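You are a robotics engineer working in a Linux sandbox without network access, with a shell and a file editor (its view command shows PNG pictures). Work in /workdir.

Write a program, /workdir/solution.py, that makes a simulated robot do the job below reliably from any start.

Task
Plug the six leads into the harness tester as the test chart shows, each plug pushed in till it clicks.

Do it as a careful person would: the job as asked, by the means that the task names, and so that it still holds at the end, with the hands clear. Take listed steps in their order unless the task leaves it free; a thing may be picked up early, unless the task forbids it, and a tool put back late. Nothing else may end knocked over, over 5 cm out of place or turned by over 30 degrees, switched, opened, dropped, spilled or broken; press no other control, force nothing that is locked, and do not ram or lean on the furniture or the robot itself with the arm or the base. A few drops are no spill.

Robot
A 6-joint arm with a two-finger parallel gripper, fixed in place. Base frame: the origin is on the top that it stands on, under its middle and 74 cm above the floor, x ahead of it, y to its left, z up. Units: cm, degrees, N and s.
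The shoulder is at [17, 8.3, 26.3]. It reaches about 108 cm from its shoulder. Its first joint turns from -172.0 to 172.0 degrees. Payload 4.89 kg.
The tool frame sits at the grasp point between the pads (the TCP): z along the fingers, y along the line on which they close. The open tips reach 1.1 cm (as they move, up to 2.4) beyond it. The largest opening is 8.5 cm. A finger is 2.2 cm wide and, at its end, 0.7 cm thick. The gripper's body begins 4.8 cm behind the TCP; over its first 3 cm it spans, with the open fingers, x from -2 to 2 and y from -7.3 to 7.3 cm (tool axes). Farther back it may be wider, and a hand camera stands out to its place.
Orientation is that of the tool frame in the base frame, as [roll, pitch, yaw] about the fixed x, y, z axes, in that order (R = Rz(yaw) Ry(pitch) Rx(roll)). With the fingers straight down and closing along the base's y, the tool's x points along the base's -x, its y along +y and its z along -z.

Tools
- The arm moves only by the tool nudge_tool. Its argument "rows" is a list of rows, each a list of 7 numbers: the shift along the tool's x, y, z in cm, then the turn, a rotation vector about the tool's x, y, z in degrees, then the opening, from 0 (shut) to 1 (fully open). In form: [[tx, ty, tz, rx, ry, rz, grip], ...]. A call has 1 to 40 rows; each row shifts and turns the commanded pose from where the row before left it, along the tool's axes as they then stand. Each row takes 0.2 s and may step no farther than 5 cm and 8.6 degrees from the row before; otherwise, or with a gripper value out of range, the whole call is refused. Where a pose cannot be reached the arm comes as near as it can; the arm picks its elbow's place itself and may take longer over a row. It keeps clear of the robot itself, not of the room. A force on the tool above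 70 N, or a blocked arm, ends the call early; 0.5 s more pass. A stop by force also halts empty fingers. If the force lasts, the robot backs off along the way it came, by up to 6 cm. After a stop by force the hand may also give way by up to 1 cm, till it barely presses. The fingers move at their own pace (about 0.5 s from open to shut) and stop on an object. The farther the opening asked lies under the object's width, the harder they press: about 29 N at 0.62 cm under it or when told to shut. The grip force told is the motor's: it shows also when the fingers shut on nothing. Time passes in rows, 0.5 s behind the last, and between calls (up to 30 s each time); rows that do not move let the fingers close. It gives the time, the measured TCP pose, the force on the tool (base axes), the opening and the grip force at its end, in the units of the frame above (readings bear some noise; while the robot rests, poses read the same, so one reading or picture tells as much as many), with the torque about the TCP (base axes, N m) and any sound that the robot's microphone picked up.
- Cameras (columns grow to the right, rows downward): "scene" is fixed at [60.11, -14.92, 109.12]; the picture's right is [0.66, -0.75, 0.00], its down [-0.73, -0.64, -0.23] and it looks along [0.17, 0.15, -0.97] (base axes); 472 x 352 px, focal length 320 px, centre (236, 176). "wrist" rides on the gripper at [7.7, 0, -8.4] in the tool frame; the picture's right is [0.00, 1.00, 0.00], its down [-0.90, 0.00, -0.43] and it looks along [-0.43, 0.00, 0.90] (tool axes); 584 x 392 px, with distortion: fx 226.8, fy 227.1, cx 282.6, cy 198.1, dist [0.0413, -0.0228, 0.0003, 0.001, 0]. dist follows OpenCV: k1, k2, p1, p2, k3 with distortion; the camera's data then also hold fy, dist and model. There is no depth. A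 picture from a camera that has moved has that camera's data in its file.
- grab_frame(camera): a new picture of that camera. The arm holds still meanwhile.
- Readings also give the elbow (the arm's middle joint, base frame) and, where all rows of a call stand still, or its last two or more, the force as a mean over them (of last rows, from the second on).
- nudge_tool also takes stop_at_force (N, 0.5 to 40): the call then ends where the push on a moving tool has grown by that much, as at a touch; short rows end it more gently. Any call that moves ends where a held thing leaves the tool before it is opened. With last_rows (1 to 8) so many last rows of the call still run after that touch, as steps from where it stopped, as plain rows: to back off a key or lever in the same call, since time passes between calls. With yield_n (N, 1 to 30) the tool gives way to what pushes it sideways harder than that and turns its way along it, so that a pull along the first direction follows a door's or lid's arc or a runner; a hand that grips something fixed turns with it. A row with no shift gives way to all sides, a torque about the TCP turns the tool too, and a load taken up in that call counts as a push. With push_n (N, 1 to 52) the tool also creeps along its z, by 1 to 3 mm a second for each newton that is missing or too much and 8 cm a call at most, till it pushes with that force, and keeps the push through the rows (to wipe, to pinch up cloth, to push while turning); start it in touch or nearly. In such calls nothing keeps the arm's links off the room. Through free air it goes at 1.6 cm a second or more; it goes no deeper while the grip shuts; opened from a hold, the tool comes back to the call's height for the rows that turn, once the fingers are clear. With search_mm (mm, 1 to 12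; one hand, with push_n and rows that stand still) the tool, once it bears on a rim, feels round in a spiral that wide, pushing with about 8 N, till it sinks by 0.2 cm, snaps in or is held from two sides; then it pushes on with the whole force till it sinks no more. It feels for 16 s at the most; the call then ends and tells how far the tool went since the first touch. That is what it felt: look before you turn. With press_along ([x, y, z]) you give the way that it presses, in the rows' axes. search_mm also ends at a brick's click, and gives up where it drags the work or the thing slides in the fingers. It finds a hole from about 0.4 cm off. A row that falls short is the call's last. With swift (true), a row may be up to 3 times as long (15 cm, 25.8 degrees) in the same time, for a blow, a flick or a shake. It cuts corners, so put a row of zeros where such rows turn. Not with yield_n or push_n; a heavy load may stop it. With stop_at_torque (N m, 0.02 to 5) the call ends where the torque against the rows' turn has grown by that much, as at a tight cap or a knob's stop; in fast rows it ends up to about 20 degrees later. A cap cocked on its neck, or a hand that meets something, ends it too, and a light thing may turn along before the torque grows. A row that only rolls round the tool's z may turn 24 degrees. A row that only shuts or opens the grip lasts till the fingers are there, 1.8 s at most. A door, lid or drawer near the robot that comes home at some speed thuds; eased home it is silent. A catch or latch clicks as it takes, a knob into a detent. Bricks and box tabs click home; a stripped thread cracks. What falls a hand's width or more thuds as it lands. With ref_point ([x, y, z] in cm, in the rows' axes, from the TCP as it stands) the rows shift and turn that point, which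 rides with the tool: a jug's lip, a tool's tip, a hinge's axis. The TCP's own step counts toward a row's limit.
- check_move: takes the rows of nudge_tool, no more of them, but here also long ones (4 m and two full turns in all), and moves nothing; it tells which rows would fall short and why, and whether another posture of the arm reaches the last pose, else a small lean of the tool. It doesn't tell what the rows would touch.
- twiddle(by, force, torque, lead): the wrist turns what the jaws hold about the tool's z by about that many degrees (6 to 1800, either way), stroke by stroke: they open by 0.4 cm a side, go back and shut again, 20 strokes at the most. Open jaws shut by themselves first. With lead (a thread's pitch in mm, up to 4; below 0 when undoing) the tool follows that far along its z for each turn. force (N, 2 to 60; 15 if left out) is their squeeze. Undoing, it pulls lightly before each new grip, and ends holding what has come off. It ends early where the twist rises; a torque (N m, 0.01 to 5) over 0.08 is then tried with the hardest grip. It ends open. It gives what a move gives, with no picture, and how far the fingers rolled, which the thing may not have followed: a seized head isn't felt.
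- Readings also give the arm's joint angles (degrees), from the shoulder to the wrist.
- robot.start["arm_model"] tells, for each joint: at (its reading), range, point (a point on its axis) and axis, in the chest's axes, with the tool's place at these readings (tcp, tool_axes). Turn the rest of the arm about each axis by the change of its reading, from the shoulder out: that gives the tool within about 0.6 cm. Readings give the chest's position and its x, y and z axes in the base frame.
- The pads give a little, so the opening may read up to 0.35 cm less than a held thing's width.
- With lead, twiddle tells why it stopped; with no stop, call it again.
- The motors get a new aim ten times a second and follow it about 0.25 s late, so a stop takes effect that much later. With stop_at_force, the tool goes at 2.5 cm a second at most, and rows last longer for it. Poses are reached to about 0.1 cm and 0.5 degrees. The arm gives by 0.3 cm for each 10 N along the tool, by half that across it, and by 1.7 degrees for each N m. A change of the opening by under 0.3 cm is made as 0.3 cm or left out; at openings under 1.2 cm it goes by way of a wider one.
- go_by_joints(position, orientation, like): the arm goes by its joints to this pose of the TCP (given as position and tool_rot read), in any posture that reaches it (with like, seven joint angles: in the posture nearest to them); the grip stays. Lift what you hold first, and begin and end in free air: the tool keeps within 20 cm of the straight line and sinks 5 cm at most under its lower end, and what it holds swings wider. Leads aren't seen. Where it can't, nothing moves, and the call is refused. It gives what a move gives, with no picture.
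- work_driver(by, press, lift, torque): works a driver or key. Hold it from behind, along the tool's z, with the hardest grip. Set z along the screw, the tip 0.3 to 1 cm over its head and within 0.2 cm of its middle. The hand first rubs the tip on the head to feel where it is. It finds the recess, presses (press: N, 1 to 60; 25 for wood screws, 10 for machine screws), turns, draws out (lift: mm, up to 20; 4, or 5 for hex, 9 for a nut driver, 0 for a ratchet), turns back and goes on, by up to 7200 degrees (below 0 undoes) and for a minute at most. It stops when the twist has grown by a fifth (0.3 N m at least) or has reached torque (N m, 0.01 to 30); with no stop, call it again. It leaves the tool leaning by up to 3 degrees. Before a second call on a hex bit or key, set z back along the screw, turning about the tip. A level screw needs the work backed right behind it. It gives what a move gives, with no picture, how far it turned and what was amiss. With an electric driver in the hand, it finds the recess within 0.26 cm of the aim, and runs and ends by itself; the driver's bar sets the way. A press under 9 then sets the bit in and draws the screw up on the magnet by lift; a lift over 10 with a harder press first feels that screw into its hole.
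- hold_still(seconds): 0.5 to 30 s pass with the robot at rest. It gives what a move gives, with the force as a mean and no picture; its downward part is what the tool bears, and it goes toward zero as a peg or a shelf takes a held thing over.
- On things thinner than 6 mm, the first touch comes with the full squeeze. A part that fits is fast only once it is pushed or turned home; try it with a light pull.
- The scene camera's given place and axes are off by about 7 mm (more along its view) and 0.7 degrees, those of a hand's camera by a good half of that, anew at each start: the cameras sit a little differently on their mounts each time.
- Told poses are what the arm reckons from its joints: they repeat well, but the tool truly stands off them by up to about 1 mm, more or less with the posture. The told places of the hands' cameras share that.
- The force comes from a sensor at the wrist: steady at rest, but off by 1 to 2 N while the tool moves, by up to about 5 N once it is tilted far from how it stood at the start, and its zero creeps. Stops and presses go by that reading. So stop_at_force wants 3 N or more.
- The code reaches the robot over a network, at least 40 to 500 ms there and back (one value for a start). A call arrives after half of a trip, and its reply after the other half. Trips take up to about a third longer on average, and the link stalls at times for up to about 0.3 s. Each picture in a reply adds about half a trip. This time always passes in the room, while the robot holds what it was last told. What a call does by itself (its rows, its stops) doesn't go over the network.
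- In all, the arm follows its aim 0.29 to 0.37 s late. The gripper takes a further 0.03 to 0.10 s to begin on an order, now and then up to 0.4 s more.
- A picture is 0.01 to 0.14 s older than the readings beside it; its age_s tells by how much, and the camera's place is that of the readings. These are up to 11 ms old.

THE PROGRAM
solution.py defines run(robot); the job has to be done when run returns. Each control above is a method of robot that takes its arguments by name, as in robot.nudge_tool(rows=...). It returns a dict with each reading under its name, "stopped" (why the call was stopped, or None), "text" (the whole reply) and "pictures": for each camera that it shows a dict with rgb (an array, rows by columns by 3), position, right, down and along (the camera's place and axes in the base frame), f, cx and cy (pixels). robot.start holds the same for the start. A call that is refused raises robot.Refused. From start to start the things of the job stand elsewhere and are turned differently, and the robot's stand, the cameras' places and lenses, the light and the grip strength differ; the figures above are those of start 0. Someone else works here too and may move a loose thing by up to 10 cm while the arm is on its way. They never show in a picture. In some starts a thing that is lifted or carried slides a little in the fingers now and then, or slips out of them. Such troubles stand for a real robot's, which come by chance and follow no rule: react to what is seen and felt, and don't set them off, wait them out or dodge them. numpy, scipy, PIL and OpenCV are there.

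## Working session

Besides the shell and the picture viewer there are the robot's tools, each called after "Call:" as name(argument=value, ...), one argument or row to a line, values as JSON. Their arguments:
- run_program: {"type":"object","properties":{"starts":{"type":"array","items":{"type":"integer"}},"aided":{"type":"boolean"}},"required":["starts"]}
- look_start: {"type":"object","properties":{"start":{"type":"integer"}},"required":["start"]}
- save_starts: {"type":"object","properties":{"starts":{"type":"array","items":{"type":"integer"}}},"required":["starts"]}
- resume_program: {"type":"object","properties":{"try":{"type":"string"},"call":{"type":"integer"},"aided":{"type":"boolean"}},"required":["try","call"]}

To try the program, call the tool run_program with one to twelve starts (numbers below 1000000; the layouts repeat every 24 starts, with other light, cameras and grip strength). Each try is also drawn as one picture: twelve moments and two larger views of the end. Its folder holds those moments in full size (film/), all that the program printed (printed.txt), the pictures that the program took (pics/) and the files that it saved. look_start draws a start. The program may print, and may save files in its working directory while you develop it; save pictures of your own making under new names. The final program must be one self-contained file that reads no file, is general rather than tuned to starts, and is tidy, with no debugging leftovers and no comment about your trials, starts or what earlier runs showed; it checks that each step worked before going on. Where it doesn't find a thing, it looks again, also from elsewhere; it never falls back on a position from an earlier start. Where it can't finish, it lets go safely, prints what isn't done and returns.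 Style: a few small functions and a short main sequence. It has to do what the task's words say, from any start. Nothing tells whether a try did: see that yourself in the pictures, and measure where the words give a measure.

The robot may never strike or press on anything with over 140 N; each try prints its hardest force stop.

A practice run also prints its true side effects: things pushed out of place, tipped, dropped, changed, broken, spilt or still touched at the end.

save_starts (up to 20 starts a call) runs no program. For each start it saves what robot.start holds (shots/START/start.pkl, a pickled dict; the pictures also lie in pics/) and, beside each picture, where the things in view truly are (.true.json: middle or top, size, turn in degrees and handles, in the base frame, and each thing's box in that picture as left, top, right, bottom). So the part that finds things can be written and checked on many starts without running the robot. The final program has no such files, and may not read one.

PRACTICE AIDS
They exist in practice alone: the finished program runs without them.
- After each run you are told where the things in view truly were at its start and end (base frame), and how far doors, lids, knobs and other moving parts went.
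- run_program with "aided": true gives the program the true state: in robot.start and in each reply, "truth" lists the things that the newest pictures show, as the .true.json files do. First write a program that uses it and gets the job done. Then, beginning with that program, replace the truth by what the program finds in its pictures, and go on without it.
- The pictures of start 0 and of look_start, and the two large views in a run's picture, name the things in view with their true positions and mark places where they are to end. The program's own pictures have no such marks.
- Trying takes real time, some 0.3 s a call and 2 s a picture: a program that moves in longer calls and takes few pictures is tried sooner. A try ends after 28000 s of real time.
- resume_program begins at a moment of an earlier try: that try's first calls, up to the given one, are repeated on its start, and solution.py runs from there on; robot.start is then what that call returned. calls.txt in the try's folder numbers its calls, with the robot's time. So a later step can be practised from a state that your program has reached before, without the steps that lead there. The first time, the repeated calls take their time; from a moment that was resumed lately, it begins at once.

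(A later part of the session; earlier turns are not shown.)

```bash
cd /workdir; cat p2_tester.py p3_see.py
```

```text
# ---------------------------------------------------------------- finding the tester

def spot_tester(view, xs, ys, yaws):
    """The best (score, pose) for a pale case top over blue panels, with green bench before them."""
    rgb = view.picture["rgb"].astype(np.float32) + 8
    red, green, blue = np.moveaxis(rgb, -1, 0)
    pale = np.float32((rgb.min(2) > 0.72 * rgb.max(2)) & (green > 90))
    bench = np.float32((green > 1.35 * red) & (green > 1.05 * blue))
    panel = np.float32((blue > 1.25 * red) & (blue > 0.97 * green))
    top = view.flatten(pale - bench - panel, xs, ys, CASE_TOP)
    floor = view.flatten(bench - pale, xs, ys, 0.0)
    face = view.flatten(panel, xs, ys, 4.0) + view.flatten(panel, xs, ys, 6.0)
    parts = ((top, 1.0, (0, CASE_HALF), (0, CASE_DEPTH)), (top, -0.3, (CASE_HALF + 1, CASE_HALF + 4), (0, CASE_DEPTH)),
             (floor, 0.5, (0, CASE_HALF), (-8, -1)), (face, 0.7, PANEL_X, (-0.6, 0.6)))
    grid = np.stack(np.meshgrid(*[np.arange(-34.0, 35.0)] * 2), -1)
    best = (-np.inf, None)
    for yaw in yaws:
        x, y = np.moveaxis(grid @ turn("z", yaw)[:2, :2], -1, 0)
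        score = 0
        for image, weight, (x0, x1), (y0, y1) in parts:
            kernel = np.float32((abs(x) >= x0) & (abs(x) <= x1) & (y >= y0) & (y <= y1))
            score = score + weight * cv2.filter2D(image, -1, kernel / kernel.sum(), borderType=cv2.BORDER_CONSTANT)
        row, column = np.unravel_index(score.argmax(), score.shape)
        if score[row, column] > best[0]:
            best = (score[row, column], np.array([xs[column], ys[row], yaw]))
    return best


def search_tester(picture, near=None):
    """The tester's rough pose in the base frame, or None."""
    view = View.of(picture)
    if near is None:
        span = np.arange(-130.0, 130.0)
        near = spot_tester(view, span, span, np.arange(-60.0, 300.0, 6.0))[1]
    span = np.arange(-45.0, 46.0)
    score, pose = spot_tester(view, near[0] + span, near[1] + span, near[2] + np.arange(-8.0, 8.5))
    return np.array([*pose[:2], wrap(pose[2])]) if score > 1.7 else None


def panel_outline():
    """Points on the outlines of the blue panels, and their outward normals."""
    marks = []
    for side in (-1, 1):
        for x in np.linspace(PANEL_X[0] + 0.8, PANEL_X[1] - 0.8, 24):
            marks += [(side * x, 0, PANEL_Z[0], 0, 0, -1), (side * x, 0, PANEL_Z[1], 0, 0, 1)]
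        for z in np.linspace(PANEL_Z[0] + 0.7, PANEL_Z[1] - 0.7, 10):
            marks += [(side * PANEL_X[0], 0, z, -side, 0, 0), (side * PANEL_X[1], 0, z, side, 0, 0)]
    return np.hsplit(np.array(marks, float), 2)


def panel_edges(view, reach):
    """Where the outline truly lies in a view: its points, their pixels and the edges' normals."""
    points, outward = panel_outline()
    pixels = view.pixels(points)
    normals = (view.pixels(points + 0.05 * np.cross(outward, [0, 1, 0])) - pixels)[:, ::-1] * [1, -1]
    normals /= np.linalg.norm(normals, axis=1, keepdims=True) + 1e-9
    scale = (normals * (view.pixels(points + 0.05 * outward) - pixels)).sum(1) / 0.05
    normals *= np.sign(scale)[:, None]
    steps = np.arange(-reach, reach + 0.01, 0.1)
    line = pixels[:, None] + steps[:, None] * normals[:, None]
    red = cv2.GaussianBlur(view.picture["rgb"][..., 0].astype(np.float32), (0, 0), 0.7 if reach < 5 else 1.5)
    rise = np.gradient(map_coordinates(red, [line[..., 1], line[..., 0]], order=3, mode="nearest"), 0.1, axis=1)
    good = (rise.max(1) > 8) & (abs(scale) > 2.5) & view.sees(points, 8)
    return points[good], (pixels + steps[rise.argmax(1), None] * normals)[good], normals[good]


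def fit_tester(arm, pictures):
    """Fit the tester's pose and the camera mount's error to the panel outlines; gives the share that fits."""
    guess = np.r_[arm.tester, arm.mount]
    for reach in (12, 8, 4, 2):
        edges = [panel_edges(View.of(p, guess[:3], guess[3:]), reach) for p in pictures]

        def misses(x):
            off = [((View.of(p, x[:3], x[3:]).pixels(points) - pixels) * normals).sum(1)
                   for p, (points, pixels, normals) in zip(pictures, edges)]
            return np.concatenate(off + [0.3 * x[3:]] * 25)

        fit = least_squares(misses, guess, loss="cauchy", f_scale=reach / 4)
        guess = fit.x
    arm.tester, arm.mount = guess[:3], guess[3:]
    off = fit.fun[:-6 * 25]
    return (abs(off) < 1).sum() / max(len(off), 60 * len(pictures))


def rough_tester(arm):
    """Look for the tester with the scene camera and the hand's camera, turning the hand between looks."""
    pictures = list(arm.robot.start["pictures"].values())
    for heading in (45, 0, -45, 135, 180, None):
        for picture in pictures:
            pose = search_tester(picture)
            if pose is not None:
                return pose
        if heading is not None:
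            place = arm.pose()[0]
            arm.move(([*place[:2], 45.0], (heading, 0, 20)))
            pictures = [arm.picture("scene"), arm.picture()]
    raise Trouble("the tester was not found")


def calibrate(arm):
    """Measure the tester and the camera's mount from several views of the socket face."""
    arm.tester = rough_tester(arm)
    place, angles = arm.pose()
    arm.move(([np.clip(place[0], -15, 10), min(place[1], -18), place[2]], angles), ([0, -24, 22], (0, 0, 50)))
    pictures = [arm.picture()]
    pose = search_tester(pictures[0], arm.tester)
    if pose is not None:
        arm.tester = pose
    if fit_tester(arm, pictures) < 0.5:
        raise Trouble("the tester's face was not recognised")
    top = np.array([[x, 2.0, CASE_TOP] for x in range(-24, 25)])
    columns, rows = View.of(pictures[0], arm.tester, arm.mount).pixels(top).round().astype(int).T
    arm.white = np.median(pictures[0]["rgb"][rows, columns], axis=0)
    for pose in (([-12, -13, 9], (-30, 0, 55)), ([-16, -12, 8], (0, 0, 25)), ([-2, -12, 8], (35, 0, 35)),
                 ([2, -13, 8], (0, 0, 65)), ([8, -12, 8], (-35, 0, 35)), ([18, -12, 8], (0, 0, 25))):
        if arm.in_reach(*pose) and arm.can_follow([pose]):
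            arm.move(pose)
            pictures.append(arm.picture())
            share = fit_tester(arm, pictures)
    if len(pictures) < 4 or share < 0.7:
        raise Trouble("the tester could not be measured")
    arm.hand = own_hand(pictures, arm.white)
    arm.move(HUB)


# ---------------------------------------------------------------- finding plugs

@dataclass
class Plug:
    """A plug's middle and its (heading, roll, pitch); at zero it lies flat, nose toward the tester."""
    colour: str
    place: np.ndarray
    angles: np.ndarray
    match: float = 0.0

    @property
    def axes(self):
        return turn("ZYX", self.angles)

    def points(self, local):
        return self.place + np.asarray(local) @ self.axes.T


def colour_masks(rgb, white):
    """Which pixels show the bench, a plug's pale nose, and each lead's colour."""
    rgb = cv2.GaussianBlur(np.float32(rgb * 200.0 / white), (0, 0), 0.6)
    hue, strength, value = np.moveaxis(cv2.cvtColor(rgb, cv2.COLOR_RGB2HSV), -1, 0)
    green = rgb[..., 1] - rgb[..., 0]
    teal = (hue > 120) & (hue < 192)
    green /= max(np.median(np.append(green[teal & (green > 25)], 55.0)), 35.0)
    vivid = (strength > 0.42) & (value > 28)
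    return {"bench": teal & (green > 0.4) & (strength > 0.27),
            "nose": (strength < 0.27) & (value > 100),
            "white": (strength < 0.25) & (value > 68),
            "black": (green <= 0.4) & (value < 100) & (strength * value < 30) & (green > -0.25),
            "red": vivid & ((hue > 330) | (hue < 15)), "orange": vivid & (hue >= 15) & (hue < 37),
            "yellow": vivid & (hue >= 37) & (hue < 85), "blue": vivid & (hue > 198) & (hue < 250) & (strength * value > 30)}


def own_hand(pictures, white):
    """The pixels that the open hand covers: low in the picture, and never the bench."""
    free = np.any([colour_masks(p["rgb"], white)["bench"] for p in pictures], axis=0)
    free[:len(free) // 2] = True
    hand = cv2.morphologyEx(np.uint8(~free), cv2.MORPH_OPEN, np.ones((5, 5)))
    return cv2.dilate(hand, np.ones((9, 9))) > 0


def cover(pixels, grid, bloom=0.0):
    """How far each point of a grid lies inside the hull of some pixels, from 0 to 1."""
    hull = pixels[cv2.convexHull(np.float32(pixels), returnPoints=False)[:, 0]]
    normals = (np.roll(hull, -1, 0) - hull)[:, ::-1] * [1, -1]
    normals /= np.linalg.norm(normals, axis=1, keepdims=True) + 1e-9
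    outside = (normals @ grid.T - (hull * normals).sum(1)[:, None]).max(0)
    return np.clip(0.5 + (bloom - outside) / 2, 0, 1)


class Sight:
    """A view sorted by colour. What the hand, the tester and seated plugs cover is left out."""

    def __init__(self, view, white, hidden, seated=()):
        self.view = view
        pic = view.picture
        self.grid = np.stack(np.meshgrid(*map(np.arange, pic["rgb"].shape[1::-1])), -1).astype(float)
        lens = np.array([[pic["f"], 0, pic["cx"]], [0, pic["fy"], pic["cy"]], [0, 0, 1]])
        flat = cv2.undistortPoints(self.grid.reshape(-1, 1, 2), lens, np.array(pic["dist"])).reshape(self.grid.shape)
        rays = np.dstack([flat, np.ones(flat.shape[:2])]) @ view.axes.T
        front = view.place[1] - view.place[2] * rays[..., 1] / np.minimum(rays[..., 2], -1e-3)
        shown = ~hidden & (front > BENCH_FRONT) & (front < 20) & ((flat ** 2).sum(-1) < 2.2)
        boxes = [((-CASE_HALF - 0.4, -0.15, -1), (CASE_HALF + 0.4, 25, CASE_TOP + 0.3))]
        boxes += [(socket_place(name) - [1.2, 2.9, 1.1], socket_place(name) + [1.2, 0, 1.1]) for name in seated]
        for box in boxes:
            ends = [(np.array(corner) - view.place) / (rays + 1e-9) for corner in box]
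            shown &= np.minimum(*ends).max(-1).clip(0) >= np.maximum(*ends).min(-1)
        masks = colour_masks(pic["rgb"], white)
        masks.update(shown=shown, clutter=~masks["bench"])
        self.masks = {name: cv2.GaussianBlur(np.float32(mask & shown), (0, 0), 0.7) for name, mask in masks.items()}

    def shows(self, name, points):
        """How much of a mask lies in line with each point."""
        pixels = self.view.pixels(points)
        return map_coordinates(self.masks[name], [pixels[..., 1], pixels[..., 0]], order=1)


class Patch:
    """The pixels of a sight around a plug, to compare poses of that plug with."""

    def __init__(self, sight, plug):
        self.view = view = sight.view
        middle = view.pixels(plug.place)
        half = 3.2 * view.picture["f"] / max((plug.place - view.place) @ view.axes[:, 2], 4.0)
        (left, top), (right, bottom) = np.maximum([middle - half, middle + half], 0).astype(int)
        step = 1 + int(half > 45)
        window = np.s_[top:bottom:step, left:right:step]
        self.grid = sight.grid[window].reshape(-1, 2)
        self.body, self.nose, bench, shown = (sight.masks[name][window].ravel()
                                              for name in (plug.colour, "nose", "bench", "shown"))
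        self.weight = np.maximum(np.minimum(self.body + self.nose + bench, 1), 0.25) * (shown > 0.9)
        self.pale = plug.colour == "white"

    def draw(self, plug, bloom):
        """How much the plug's body and its nose would cover each pixel."""
        body, boot, nose = (cover(self.view.pixels(plug.points(part)), self.grid, bloom) for part in (BODY, BOOT, NOSE))
        body = np.maximum(body, boot)
        if self.pale:
            return np.maximum(body, nose), self.nose
        if (self.view.place - plug.place) @ plug.axes[:, 1] > NOSE[0, 1]:
            return body * (1 - nose), nose
        return body, nose * (1 - body)

    def misses(self, plug, bloom):
        body, nose = self.draw(plug, bloom)
        return np.r_[self.weight * (body - self.body), 0.7 * self.weight * (nose - self.nose)]

    def match(self, plug, bloom):
        """About 0.9 where a plug lies just so, and under 0.5 where none does."""
        body, nose = self.draw(plug, bloom)
        near = cover(self.view.pixels(plug.points(corners(((-1.3, 1.3), (-2.2, 2.7), (-0.8, 0.8))))), self.grid)
        wrong = near * (abs(body - self.body) + 1.5 * np.maximum(nose - self.nose, 0))
        return (self.weight * (body - wrong)).sum() / max(body.sum(), 30.0)


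def fit_plug(sights, plug, free=("across", "along", "heading")):
    """Fit the named coordinates of a plug, and the pictures' bloom, to its outline in the sights."""
    patches = [Patch(sight, plug) for sight in sights]
    names = ("across", "along", "up", "heading", "roll", "pitch")
    spread = np.diag([1, 1, 1, 30, 30, 30.0])[[names.index(name) for name in free]]

    def moved(change):
        shift, swing = np.split(change[1:] @ spread, 2)
        return Plug(plug.colour, plug.points(shift), wrap(plug.angles + swing)), np.tanh(3 * change[0]) * ("up" in free)

    def misses(change):
        return np.concatenate([patch.misses(*moved(change)) for patch in patches] + [3 * change])

    fitted, bloom = moved(least_squares(misses, np.zeros(len(free) + 1), xtol=3e-3, ftol=2e-4, max_nfev=20).x)
    fitted.match = np.mean([patch.match(fitted, bloom) for patch in patches])
    return fitted


@functools.lru_cache
def plug_stencils(heading):
    """Weights for a lead's colour and for pale pixels that add up to 1 over a plug lying with this heading."""
    grid = np.stack(np.meshgrid(*[np.arange(-24, 25) * CELL] * 2), -1) @ turn("z", heading)[:2, :2]
    x, y = abs(grid[..., 0]), grid[..., 1]
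    body, nose = (x < 0.95) & (y > -1.2) & (y < 1.4), (x < 0.7) & (y > 1.5) & (y < 2.25)
    boot = (x < 0.3) & (y > -3.2) & (y < -1.2)
    bare = ((x > 0.6) & (x < 1.2) & (y > -2.8) & (y < -1.7)) | ((x < 0.7) & (y > 2.7) & (y < 3.3))
    own = 0.55 * body / body.sum() + 0.2 * boot / boot.sum() - 0.3 * bare / bare.sum()
    return np.float32(own), np.float32(0.25 * nose / nose.sum())


def guess_plugs(sight, colour, near, span):
    """Rough poses of up to four plugs within some span of a place."""
    xs, ys = np.array(near)[:2, None] + np.arange(-span - 3.6, span + 3.6, CELL)
    own = sight.view.flatten(sight.masks[colour], xs, ys, 1.2)
    rows, columns = np.nonzero(cv2.GaussianBlur(own, (0, 0), 0.6 / CELL)[24:-24, 24:-24] > 0.5)
    if not len(rows):
        return []
    xs, ys = xs[columns.min():columns.max() + 49], ys[rows.min():rows.max() + 49]
    flats = [sight.view.flatten(sight.masks[name], xs, ys, 1.2) for name in (colour, "nose")]
    headings = np.arange(-180, 180, 15)
    scores = np.array([sum(cv2.matchTemplate(flat, stencil, cv2.TM_CCORR)
                           for flat, stencil in zip(flats, plug_stencils(heading))) for heading in headings])
    heading, y, x = np.meshgrid(headings, ys[24:-24], xs[24:-24], indexing="ij")
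    guesses = []
    while len(guesses) < 4 and scores.max() > 0.5:
        at = np.unravel_index(scores.argmax(), scores.shape)
        guesses.append(Plug(colour, np.array([x[at], y[at], LYING_Z]), np.array([heading[at], 0.0, 0.0]), scores[at]))
        apart = np.hypot(x[0] - x[at], y[0] - y[at])
        scores[(apart < 1.4) & (abs(wrap(headings - heading[at])) < 100)[:, None, None]] = 0
        if guesses[-1].match > 0.85 and colour != "white":
            scores[:, apart < 1.4] = 0
    return guesses


def find_plugs(sights, colour, near=None, span=30.0):
    """The plugs of one colour that the sights show together, the clearest first."""
    guesses = [guess for sight in sights
               for guess in guess_plugs(sight, colour, sight.view.place if near is None else near, span)]
    return distinct([fit_plug(sights, guess) for guess in guesses])


def measure_plug(sights, plug):
    """A plug from close sights: lying flat, or raised and leaning where that fits clearly better."""
    guesses = [(guess, sight.view.place) for sight in sights for guess in guess_plugs(sight, plug.colour, plug.place, 2.2)]
    flats = distinct([fit_plug(sights, guess) for guess in [plug] + [guess for guess, _ in guesses]])
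    flats = sorted(flats, key=lambda flat: np.linalg.norm(flat.place - plug.place) - 3 * flat.match)[:1]
    if not flats or flats[0].match < 0.6:
        patches = [Patch(sight, plug) for sight in sights]
        lifted = [Plug(plug.colour, guess.place + rise * (eye - guess.place) / (eye[2] - LYING_Z), guess.angles)
                  for guess, eye in guesses for rise in np.arange(0, 4.1, 0.5)]
        start = max(lifted + flats, key=lambda guess: sum(patch.match(guess, 0) for patch in patches), default=plug)
    else:
        start = flats[0]
    leaning = fit_plug(sights, start, ("across", "along", "up", "heading", "roll", "pitch"))
    leaning.angles[1] *= abs(leaning.angles[1]) > 15
    is_raised = leaning.place[2] > LYING_Z + 0.2 or abs(leaning.angles[1:]).max() > 7
    return leaning if not flats or is_raised and leaning.match > flats[0].match + 0.02 else flats[0]


def distinct(plugs):
    """The two best of some finds that are not the same plug."""
    kept = []
    for plug in sorted(plugs, key=lambda plug: -plug.match):
        if plug.match > 0.4 and all(np.linalg.norm(plug.place - other.place) > 1.6 for other in kept):
            kept.append(plug)
    return kept[:2]


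def trace_cable(sights, plug, length):
    """Points a centimetre apart on the cable behind a plug, each with its heading and how well it shows."""
    point = np.array([*plug.points([0, -2.2, 0])[:2], CABLE_Z])
    heading, bend, trail = plug.angles[0] + 180, 0.0, []
    for _ in range(length):
        bends = np.arange(-40.0, 41.0, 4.0)
        ways = np.radians(heading + bends[:, None] * np.linspace(1, 1.4, 8))
        ahead = point + np.cumsum(0.25 * np.stack([-np.sin(ways), np.cos(ways), 0 * ways], -1), axis=1)
        seen = sum(s.shows(plug.colour, ahead) + 0.3 * s.shows("clutter", ahead) for s in sights)
        seen /= 1.3 * np.maximum(sum(s.shows("shown", ahead) for s in sights), 1)
        best = np.argmax(gaussian_filter1d(seen.mean(1), 1.5) - 0.002 * abs(bends - 0.6 * bend))
        point, bend = ahead[best, 3], bends[best]
        heading += bend
        trail.append((point, heading, seen[best, 2:5].mean()))
        if len(trail) > 4 and max(step[2] for step in trail[-5:]) < 0.35:
            break
    while trail and trail[-1][2] < 0.6:
        trail.pop()
    return trail


def clutter(sights, points, but=None):
    """The share of the points at which something may be, other than the lead of one colour."""
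    bare = np.max([s.shows("bench", points) + (s.shows(but, points) if but else 0) for s in sights], axis=0)
    return np.mean(np.max([s.shows("clutter", points) for s in sights], axis=0) * np.clip(1 - bare, 0, 1))


def lying_on(sights, plug):
    """The colours of the leads that cross over a plug or the near half of its cable."""
    line = np.array([plug.points([0, y, 0.8]) for y in (1.0, -1.0)] + [step[0] for step in trace_cable(sights, plug, 20)])
    points = np.concatenate([np.linspace(*pair, 8) for pair in zip(line, line[1:])])
    nearest = np.argmax([s.shows("shown", points) / np.linalg.norm(points - s.view.place, axis=1) for s in sights], axis=0)
    shows = {colour: np.choose(nearest, [s.shows(colour, points) for s in sights]) for colour in CHART}
    return {colour for colour in CHART if ((shows[colour] > 0.7) & (shows[plug.colour] < 0.2)).sum() > 1}
```

```bash
cd /workdir; cat p4_bench.py p5_handle.py dev.py main_a.py build.sh
```

```text
# ---------------------------------------------------------------- getting about and looking

def lattice(box, counts):
    return np.array(list(itertools.product(*(np.linspace(*side, count) for side, count in zip(box, counts)))))


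def both_sides(points):
    return np.vstack([points, points * [1, -1, 1]])


@functools.lru_cache
def hand_points(opening):
    """Points that fill the fingers, their links, the gripper's body and the camera, in the tool frame."""
    gap = opening / 2
    tip = TIP - 1.3 * (opening / FULL_OPEN) ** 2.5
    boxes = (((-1.1, 1.1), (gap, gap + 0.75), (0.5, tip)), ((-1.1, 1.1), (gap, gap + 1.6), (-2, 0.5)),
             ((-1.9, 1.9), (0, min(gap + 3.5, 7.3)), (-4.8, -2)), ((-2, 2), (0, 7.3), (-7.8, -4.8)),
             ((-4, 4), (0, 6), (-22, -7.8)), ((4, 10.2), (0, 2.5), (-12, -6.5)))
    return both_sides(np.vstack([lattice(box, (3, 4, 4)) for box in boxes]))


class Bench:
    """The work place: what is plugged in, where the hand may go, and what the camera finds."""

    def __init__(self, arm):
        self.arm = arm
        self.seated = {}
        self.last_seen = {}
        self.chance = np.random.default_rng(0)

    def open_sockets(self, colour):
        return [name for name in CHART[colour] if name not in self.seated]

    def is_free(self, place, angles, opening, ignore_seated=False):
        """Whether the hand reaches this pose, clear of the bench, the tester, its chart and the seated plugs."""
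        if not self.arm.in_reach(place, angles):
            return False
        points = place + hand_points(opening) @ hand_axes(angles).T
        boxes = [((-CASE_HALF - 0.6, -0.4, 0), (CASE_HALF + 0.6, 25, CASE_TOP + 0.6)), ((-18, 8, 0), (18, 25, 60))]
        boxes += [(socket_place(name) - [1.3, 5.0, 1.3], socket_place(name) + [1.3, 0, 1.3])
                  for name in self.seated if not ignore_seated]
        return points[:, 2].min() > 0 and not any(((points > low) & (points < high)).all(1).any() for low, high in boxes)

    def is_open_way(self, path, opening, ignore_seated=False):
        """Whether the hand is free all along a path of poses."""
        for start, end in zip(path, path[1:]):
            start, end = np.concatenate(start), np.concatenate(end)
            count = int(max(np.linalg.norm((end - start)[:3]) / 2, abs(end - start)[3:].max() / 8)) + 2
            if not all(self.is_free(*np.split(pose, 2), opening, ignore_seated) for pose in np.linspace(start, end, count)[1:]):
                return False
        return True

    def can_take(self, grasp):
        over = grasp.backed_off(APPROACH)
        return self.is_free(*over, grasp.opening) and self.is_open_way([over, grasp.pose], grasp.opening)

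    def travel(self, goal, opening):
        """Bring the empty hand to a pose above everything on the bench."""
        start = self.arm.pose()
        for between in ([], [HUB], [raised(start, 8), HUB], [raised(start, 8), HUB, raised(goal, 8)]):
            if self.is_open_way([start, *between, goal], opening):
                self.arm.opening = opening
                return self.arm.move(*between, goal)
        raise Trouble("there is no way to a pose")

    def sight(self):
        return Sight(self.arm.look(), self.arm.white, self.arm.hand, self.seated)

    def look_from(self, camera):
        """A sight straight down from this camera place, or from the nearest one that the arm reaches."""
        inward = np.array([-camera[0], -18 - camera[1], 0]) / max(np.hypot(camera[0], 18 + camera[1]), 1)
        for step in range(0, 30, 2):
            for angles in ((0, 0, 25), (0, -15, 25), (0, 15, 25), (0, 0, 40)):
                pose = camera + step * inward - hand_axes(angles) @ CAMERA, angles
                if self.is_free(*pose, FULL_OPEN):
                    self.travel(pose, FULL_OPEN)
                    return self.sight()
        raise Trouble("there is no place to look from")

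    def find(self, colour):
        """The loose plugs of one colour; looks from place to place till it has all of them."""
        wanted, plugs = len(self.open_sockets(colour)), []
        near = self.last_seen.get(colour)
        places = ([] if near is None else [(near[0], min(near[1] - 3, -8), 27)]) + SURVEY
        for camera in places:
            sight = self.look_from(np.array(camera, float))
            plugs = distinct(plugs + find_plugs([sight], colour))[:wanted]
            if len(plugs) == wanted and plugs[-1].match > 0.68:
                break
        if not plugs:
            raise Trouble(f"no loose {colour} plug was found")
        self.last_seen[colour] = np.mean([plug.place for plug in plugs], axis=0)
        return plugs

    def survey(self):
        """All loose plugs that a sweep along the bench shows, by colour."""
        colours = [colour for colour in CHART if self.open_sockets(colour)]
        side = 1 if self.arm.pose()[0][0] < 0 else -1
        sights = [self.look_from(np.array(camera, float)) for camera in sorted(SURVEY[:3])[::side]]
        found = {colour: distinct(sum((find_plugs([sight], colour) for sight in sights), [])) for colour in colours}
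        for colour, plugs in found.items():
            if plugs:
                self.last_seen[colour] = np.mean([plug.place for plug in plugs], axis=0)
        return found, sights

    def inspect(self, plug):
        """Measure a plug from both of its sides; gives the plug and the two sights."""
        across = turn("z", plug.angles[0])[:, 0]
        above = np.array([plug.place[0], min(plug.place[1] - 2, -5), 20.0])
        sights = [self.look_from(above + side * 6.5 * across) for side in (1, -1)]
        plug = measure_plug(sights, plug)
        if plug.match < 0.35:
            raise Trouble(f"the {plug.colour} plug is no longer there")
        return plug, sights


def raised(pose, height):
    return pose[0] + height * UP, pose[1]


# ---------------------------------------------------------------- gripping

@dataclass
class Grasp:
    """A pose of the hand with its opening and, where it takes a plug, the plug as it will lie between the pads."""
    place: np.ndarray
    angles: np.ndarray
    opening: float
    plug: Plug = None
    cost: float = 0.0

    @property
    def pose(self):
        return self.place, self.angles

    def backed_off(self, height):
        """The pose on the way in, along the fingers, that is higher by so much."""
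        along = hand_axes(self.angles)[:, 2]
        return self.place + height * along / along[2], self.angles

    def carrying(self, place):
        """The hand's pose that has the held plug at this place, level and pointing at the tester."""
        change = self.plug.axes.T
        return place + change @ (self.place - self.plug.place), hand_angles(change @ hand_axes(self.angles))

    def finger_clutter(self, sights, inner):
        """How much lies where the fingers come down and shut, from a distance off the middle outward."""
        low, high = (self.place + both_sides(lattice(((-1.3, 1.3), (inner, self.opening / 2 + 0.85), depths), (9, 4, 5)))
                     @ hand_axes(self.angles).T for depths in ((1.2, TIP - 0.1), (-2.4, 0.6)))
        return clutter(sights, low) + 2 * clutter(sights, high)


def plug_grasp(plug, skew=0, roll=0, tilt=20, front=1.05, lift=0.2):
    """Fingers on both sides of a plug, their front edge so far before its middle and their tips so high."""
    plug = Plug(plug.colour, plug.place, plug.angles + [skew, 0, 0])
    axes = hand_axes((0, roll, tilt))
    opening = round(2.75 + 0.04 * abs(skew), 2)
    tips = corners(((-PAD_HALF, PAD_HALF), (-opening / 2 - 0.5, opening / 2 + 0.5), (TIP, TIP))) @ axes.T
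    place = np.array([0, front - tips[:, 1].max(), lift - LYING_Z - tips[:, 2].min()])
    place[0] = -(place @ axes[:, 1]) / axes[0, 1]
    return Grasp(plug.points(place), hand_angles(plug.axes @ axes), opening, plug)


def way_to_socket(bench, grasp, socket):
    """The poses that lift a plug and bring it before its socket, or None where the arm cannot follow."""
    mouth, start = socket_place(socket), grasp.plug.place
    first = len(bench.open_sockets(grasp.plug.colour)) == 2
    height = 7.0 if first else 8.0
    for inward, lane in ((0, -16), (2, -14), (4, -10)) if first else ((1, -9), (3, -9)):
        way = [raised(grasp.pose, height - start[2]),
               grasp.carrying(np.array([mouth[0] - inward * np.sign(mouth[0]), lane, height])),
               grasp.carrying(mouth + [0, -5.5, 1.2])]
        if bench.is_open_way(way, 2.0, ignore_seated=True):
            return way
    return None


def plan_plug_grasp(bench, plug, sights, socket):
    """The best grasp in which a plug can go into its socket, or None. For a far socket the hand leans outward."""
    seat = socket_place(socket) + [0, SEATED_Y + 0.5, 0]
    for roll in (0, -9, 9):
        tilts = [tilt for tilt in ((12, 20, 30, 42) if roll == 0 else (10, 15))
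                 if bench.arm.in_reach(*plug_grasp(plug, 0, roll, tilt).carrying(seat))]
        if tilts:
            break
    options = []
    for tilt, skew, front, lift in itertools.product(tilts, (0, -15, 15, -28, 28), (1.05, 0.5), (0.2, 0.5)):
        grasp = plug_grasp(plug, skew, roll, tilt, front, lift)
        grasp.cost = (0.002 * abs(tilt - 22) + 0.009 * abs(skew) + 0.1 * (1.05 - front) + 0.15 * (lift - 0.2)
                      + 3 * grasp.finger_clutter(sights, 1.25 + 0.02 * abs(skew)))
        options.append(grasp)
    for grasp in sorted(options, key=lambda grasp: grasp.cost):
        if bench.can_take(grasp) and way_to_socket(bench, grasp, socket):
            return grasp
    return None


def cable_grasps(bench, plug, sights):
    """Pinches on the cable behind a plug, each with the point pinched; near the plug and with room come first."""
    options = []
    for step, (point, heading, seen) in enumerate(trace_cable(sights, plug, 18)):
        for side, skew, tilt in itertools.product((0, 180), (0, -25, 25), (5, 25, 45)) if seen > 0.6 else ():
            angles = np.array([wrap(heading + side + skew), 0.0, tilt])
            axes = hand_axes(angles)
            lowest = point * [1, 1, 0] + turn("z", angles[0]) @ [0, -PAD_HALF * (1 - tilt / 60), 0.06]
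            grasp = Grasp(lowest - TIP * axes[:, 2] + PAD_HALF * axes[:, 0], angles, 1.6 + 0.03 * abs(skew))
            if bench.is_free(*grasp.pose, grasp.opening):
                grasp.cost = (0.025 * abs(step - 1.5) + 0.003 * tilt + 0.005 * abs(skew) + 0.0005 * abs(angles[0])
                              + 4 * grasp.finger_clutter(sights, 0.5 + 0.02 * abs(skew)) + bench.chance.uniform(0, 0.1))
                options.append((grasp, point))
    return sorted(options, key=lambda option: option[0].cost)


def take(bench, grasp):
    """Come down on a grasp and shut the fingers; gives the width of what they hold."""
    arm = bench.arm
    bench.travel(grasp.backed_off(APPROACH), grasp.opening)
    arm.move(grasp.backed_off(4.0))
    if not arm.move(grasp.pose, step=0.5, force=8):
        if arm.pose()[0][2] > grasp.place[2] + 0.4:
            raise Trouble("the fingers came down on something")
        arm.shift(0.12 * UP)
    return arm.grip(0.0)


def let_go(bench, opening=2.8):
    """Open the fingers a little and draw them out, up and away from the tester."""
    arm = bench.arm
    if arm.opening == 0:
        arm.grip(opening)
    place, angles = arm.pose()
    if place[2] < SAFE_Z:
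        along = hand_axes(angles)[:, 2]
        out = place + 2.5 * along / along[2], angles
        ways = [out, raised(out, max(SAFE_Z + 1 - out[0][2], 1))], [raised((place, angles), SAFE_Z + 1 - place[2])]
        arm.move(*ways[not arm.in_reach(*ways[0][-1])])


# ---------------------------------------------------------------- freeing a plug

def trailed(plug, pinch, shift):
    """Where a plug trails to when its cable is drawn from a pinch by some shift."""
    place = plug.place * [1, 1, 0]
    rod = first = place - pinch * [1, 1, 0]
    for hand in np.linspace(pinch, pinch + shift, 12) * [1, 1, 0]:
        rod = (place - hand) * np.linalg.norm(first) / np.linalg.norm(place - hand)
        place = hand + rod
    swing = np.degrees(np.arctan2(np.cross(first, rod)[2], first @ rod))
    return Plug(plug.colour, place + LYING_Z * UP, np.array([wrap(plug.angles[0] + swing), 0, 0])), swing


def plan_pull(bench, plug, sights):
    """A pinch on a plug's cable and the path that draws the plug to a free spot, or None."""
    anchors = [socket_place(name) + [0, -4, 0] for name in CHART[plug.colour] if name in bench.seated]
    spot = lattice(((-2.8, 2.8), (-2.5, 2.5), (-0.3, 1.7)), (12, 11, 2))
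    options = []
    for grasp, point in cable_grasps(bench, plug, sights)[:12]:
        for direction, distance in itertools.product(range(0, 360, 30), (5, 8, 12, 17)):
            shift = turn("z", direction) @ [0, distance, 0]
            rod = (point - plug.place) * [1, 1, 0]
            if shift @ rod < -0.25 * distance * np.linalg.norm(rod):
                continue
            end, swing = trailed(plug, point, shift)
            slack = all(np.linalg.norm(point + shift - anchor) + np.linalg.norm(rod) < CABLE_LENGTH - 2 for anchor in anchors)
            if slack and -25 < end.place[1] < -7 and abs(end.place[0]) < 38:
                track = point + lattice(((-1.3, 1.3), (0, distance), (0.4, 2.4)), (3, 4 * distance, 2)) @ turn("z", direction).T
                cost = (grasp.cost + 0.5 * distance * clutter(sights, track, plug.colour) + 0.01 * distance
                        + 5 * clutter(sights, end.points(spot), plug.colour) + 0.002 * abs(end.angles[0])
                        + 0.015 * abs(end.place[1] + 18) + 0.5 * (np.linalg.norm(end.place - plug.place) < 4))
                path = [raised(grasp.pose, 0.7), (grasp.place + shift + 0.7 * UP, grasp.angles + [swing, 0, 0])]
                options.append((cost, grasp, path, end))
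    for cost, grasp, path, end in sorted(options, key=lambda option: option[0]):
        if bench.can_take(plug_grasp(end)) and bench.can_take(grasp) and bench.is_open_way(path, grasp.opening):
            log("pull", plug.colour, round(cost, 2), round(grasp.cost, 2), grasp.place.round(1), grasp.angles.round(), "to", end.place.round(1), end.angles.round())
            return grasp, path, end
    return None


def pull_free(bench, plug, sights):
    """Draw an awkward plug by its cable to where it can be gripped; says whether a way was found."""
    behind = plug.points([0, -8, 0])
    middle = np.array([0.85 * behind[0], (behind[1] - 20) / 2, 26.0])
    plan = plan_pull(bench, plug, sights + [bench.look_from(middle + [side, 0, 0]) for side in (-5, 5)])
    if plan is None:
        return False
    grasp, path, end = plan
    width = take(bench, grasp)
    log("pinch", width)
    if not 0.12 < width < 0.55:
        raise Trouble(f"the {plug.colour} cable was not pinched alone")
    bench.arm.move(*path, step=1.0, force=8)
    bench.arm.shift(-0.4 * UP, force=5)
    let_go(bench, 1.6)
    bench.last_seen[plug.colour] = end.place
    return True


# ---------------------------------------------------------------- plugging in

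def held_plug(bench, grasp):
    """How the plug lies in the fingers: the pixels of its two ends, and how well it shows."""
    view = bench.arm.look()
    place, angles = bench.arm.pose()
    change = hand_axes(angles) @ hand_axes(grasp.angles).T
    plug = Plug(grasp.plug.colour, place + change @ (grasp.plug.place - grasp.place),
                Rotation.from_matrix(change @ grasp.plug.axes).as_euler("ZYX", degrees=True))
    window = np.zeros(view.picture["rgb"].shape[:2], np.uint8)
    for box in (((-0.8, 0.8), (-2.6, 1.6), (0.6, 0.8)), ((-1.6, 1.6), (1.5, 3.4), (0.6, 0.8))):
        cv2.fillConvexPoly(window, cv2.convexHull(view.pixels(plug.points(corners(box))).round().astype(np.int32)), 1)
    sight = Sight(view, bench.arm.white, window == 0)
    fitted = fit_plug([sight], plug, ("along", "pitch"))
    ends = [[0, 2.25, 0.5], [0, -1.2, 0.8]]
    return view.pixels(fitted.points(ends))[:, 1] - view.pixels(plug.points(ends))[:, 1], fitted.match


def push_home(bench, grasp, socket):
    """Push the plug into its socket till it clicks, trying a little beside the aim where it does not enter."""
    arm, mouth = bench.arm, socket_place(socket)
    for x, z in ((0, 0), (0, 0.25), (0, -0.25), (-0.2, 0), (0.2, 0)):
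        arm.move(grasp.carrying(mouth + [x, -2.9, z]), step=0.5, force=12)
        arm.move(grasp.carrying(mouth + [x, SEATED_Y + 0.8, z]), step=0.15, force=22)
        log("push", socket, x, z, round(arm.pose()[0][1] - grasp.carrying(mouth + [0, SEATED_Y, 0])[0][1], 2), arm.reply["wrist_force"], arm.reply["grip_width"], "snap" in arm.reply["text"])
        if "snap" in arm.reply["text"]:
            return
    raise Trouble(f"the plug did not click into {socket}")


def put_back(bench, grasp):
    """Lay a plug that is still held down again where it was taken."""
    arm = bench.arm
    place, angles = arm.pose()
    if arm.reply["grip_width"] > 1:
        away = (place + [0, -3, 0], angles) if place[1] > -7 else (place, angles)
        over = raised(grasp.pose, 7.0 - grasp.plug.place[2])
        if arm.move(away, raised(away, 2), over, step=1.0, force=10):
            arm.move(raised(grasp.pose, 0.2), step=0.5, force=6)


def insert(bench, grasp, socket):
    """Take a plug, carry it to its socket and push it home."""
    arm, colour = bench.arm, grasp.plug.colour
    way = way_to_socket(bench, grasp, socket)
    width = take(bench, grasp)
    ends, match = held_plug(bench, grasp)
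    log("grasp", grasp.angles.round(1), grasp.opening, round(grasp.cost, 2), width, ends.round(1), round(match, 2))
    rolled = abs(grasp.carrying(UP)[1][1]) > 4
    if not (1.94 < width < 2.12 if rolled else 1.8 < width < 1.97):
        raise Trouble(f"the {colour} plug is not square in the fingers")
    try:
        if not arm.move(*way, step=1.0, force=10):
            raise Trouble(f"the {colour} lead was caught or dropped on the way")
        later, match = held_plug(bench, grasp)
        log("held", (later - ends).round(1), round(match, 2), arm.reply["grip_width"], truth_near(bench, Plug(colour, socket_place(socket) + [0, -5.5, 1.2], np.zeros(3))))
        push_home(bench, grasp, socket)
    except Trouble:
        put_back(bench, grasp)
        raise
    bench.seated[socket] = colour
    let_go(bench)


def choose_end(plugs, sockets):
    """The left plug belongs in the A socket; of two loose plugs, the one that spreads the lead more goes first."""
    if len(sockets) == 1 or len(plugs) == 1:
        return plugs[0], min(sockets, key=lambda name: abs(socket_place(name)[0] - plugs[0].place[0]))
    right = sum(plug.axes[:, 0] for plug in plugs) + [0.3, 0, 0]
    left, right = sorted(plugs, key=lambda plug: plug.place @ right)
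    spreads = [abs(socket_place(name)[0] - other.place[0]) for name, other in zip(sockets, (right, left))]
    return (left, sockets[0]) if spreads[0] > spreads[1] else (right, sockets[1])


def plug_in(bench, colour, tries=6):
    """Get one more plug of a lead into its socket, freeing it first where it is awkward; says whether it went."""
    pulls = misses = 0
    for _ in range(tries):
        try:
            plug, socket = choose_end(bench.find(colour), bench.open_sockets(colour))
            plug, sights = bench.inspect(plug)
            grasp = plan_plug_grasp(bench, plug, sights, socket)
            log("plug", colour, socket, plug.place.round(2), plug.angles.round(1), round(plug.match, 2), grasp and round(grasp.cost, 2), truth_near(bench, plug))
            awkward = grasp is None or grasp.cost > 0.5 + 0.4 * pulls or misses > 1
            if awkward and pull_free(bench, plug, sights):
                pulls, misses = pulls + 1, 0
            elif grasp is None:
                raise Trouble(f"the {colour} plug cannot be gripped")
            else:
                insert(bench, grasp, socket)
                return True
        except Trouble as trouble:
            log("TROUBLE", trouble)
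            misses += 1
            let_go(bench)
    return False


def hides(colour, plug):
    """How much a lead, once it hangs between its sockets, would be in the way of a loose plug."""
    left, right = (socket_place(name)[0] for name in CHART[colour])
    x = np.linspace(left, right, 41)
    y = -4 - 0.43 * np.sqrt(CABLE_LENGTH ** 2 - (right - left) ** 2) * (1 - abs(np.linspace(-1, 1, 41)) ** 1.5)
    inside = left < plug.place[0] < right and plug.place[1] > np.interp(plug.place[0], x, y)
    return max(np.clip(1.6 - np.hypot(x - plug.place[0], y - plug.place[1]).min() / 3, 0, 1), 0.8 * inside)


def plan_order(bench):
    """The leads in the order that takes the upper ones first and hangs the fewest over loose plugs."""
    found, sights = bench.survey()
    above = {colour: set().union(*(lying_on(sights, plug) for plug in plugs)) for colour, plugs in found.items()}
    cost = {(early, late): 1.5 * (late in above[early]) + sum(hides(early, plug) for plug in found[late])
            for early in found for late in found}
    for colour, plugs in found.items():
        log(colour, [(p.place[:2].round(1).tolist(), round(p.angles[0]), round(float(p.match), 2)) for p in plugs], "under", above[colour])
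    return min(itertools.permutations(found), key=lambda order: sum(cost[pair] for pair in itertools.combinations(order, 2)))


# ---------------------------------------------------------------- dev only
import pickle, time, traceback
np.set_printoptions(suppress=True, linewidth=200)
LOG = open('log.txt', 'w')
class Proxy:
    def __init__(s, robot):
        s._r = robot; s.start = robot.start; s.Refused = robot.Refused; s.n = 0; s.truth = None; s.arm = None; s.calls = 0; s.bench = None
        global PROXY; PROXY = s
    def __getattr__(s, name):
        f = getattr(s._r, name)
        def call(**k):
            r = f(**k); s.calls += 1
            if name == 'grab_frame':
                s.n += 1; s.truth = r.get('truth'); a = s.arm; pic = dict(r['pictures'][k['camera']])
                pic['rgb'] = cv2.imencode('.png', pic['rgb'])[1]
                pickle.dump(dict(pic=pic, truth=s.truth, tester=a.tester, mount=a.mount, white=a.white, seated=dict(s.bench.seated) if s.bench else {},
                                 reply={x: a.reply[x] for x in ('position', 'tool_rot', 'grip_width', 'clock')}, call=s.calls), open(f'f{s.n:03d}.pkl', 'wb'))
            elif r.get('stopped') and 'grown' not in r['stopped']: log('  stopped:', r['stopped'][:150])
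            return r
        return call
_init = Arm.__init__
def _init2(self, robot):
    robot = Proxy(robot); _init(self, robot); robot.arm = self
Arm.__init__ = _init2
_binit = Bench.__init__
def _binit2(self, arm):
    _binit(self, arm); arm.robot.bench = self
    pickle.dump((arm.tester, arm.mount, arm.white, arm.hand), open('calib.pkl', 'wb'))
Bench.__init__ = _binit2
T0 = time.time()
def log(*a):
    LOG.write(f"[c{PROXY.calls} f{PROXY.n} t{PROXY.arm.reply['clock']:.0f} w{time.time()-T0:.0f}] " + ' '.join(map(str, a)) + '\n'); LOG.flush()
def truth_near(bench, plug):
    t = bench.arm.tester; out = []
    for x in PROXY.truth or []:
        if x['name'] == plug.colour + ' plug':
            p = turn('z', -t[2]) @ (np.array(x['centre']) - [t[0], t[1], 0])
            out.append((np.linalg.norm(p - plug.place), f"TRUE d{(p - plug.place).round(2)} yaw {wrap(x['yaw'] - t[2]):.0f} tilt {x['tilt']} z {x.get('foot_top_z')}"))
    return min(out)[1] if out else ''


def run(robot):
    arm = Arm(robot)
    calibrate(arm)
    bench = Bench(arm)
    for _ in range(2):
        if len(bench.seated) < 12:
            order = plan_order(bench)
            log(order)
            for colour in order:
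                while bench.open_sockets(colour) and plug_in(bench, colour):
                    pass
    log("SEATED", len(bench.seated), bench.seated)
    bench.look_from(np.array([0, -12, 30.0]))
#!/bin/bash
cd /workdir; cat p1_base.py p2_tester.py p3_see.py p4_bench.py p5_handle.py dev.py ${1:-main_a.py} > solution.py; python -m py_compile solution.py; python -m pyflakes solution.py 2>/dev/null
```

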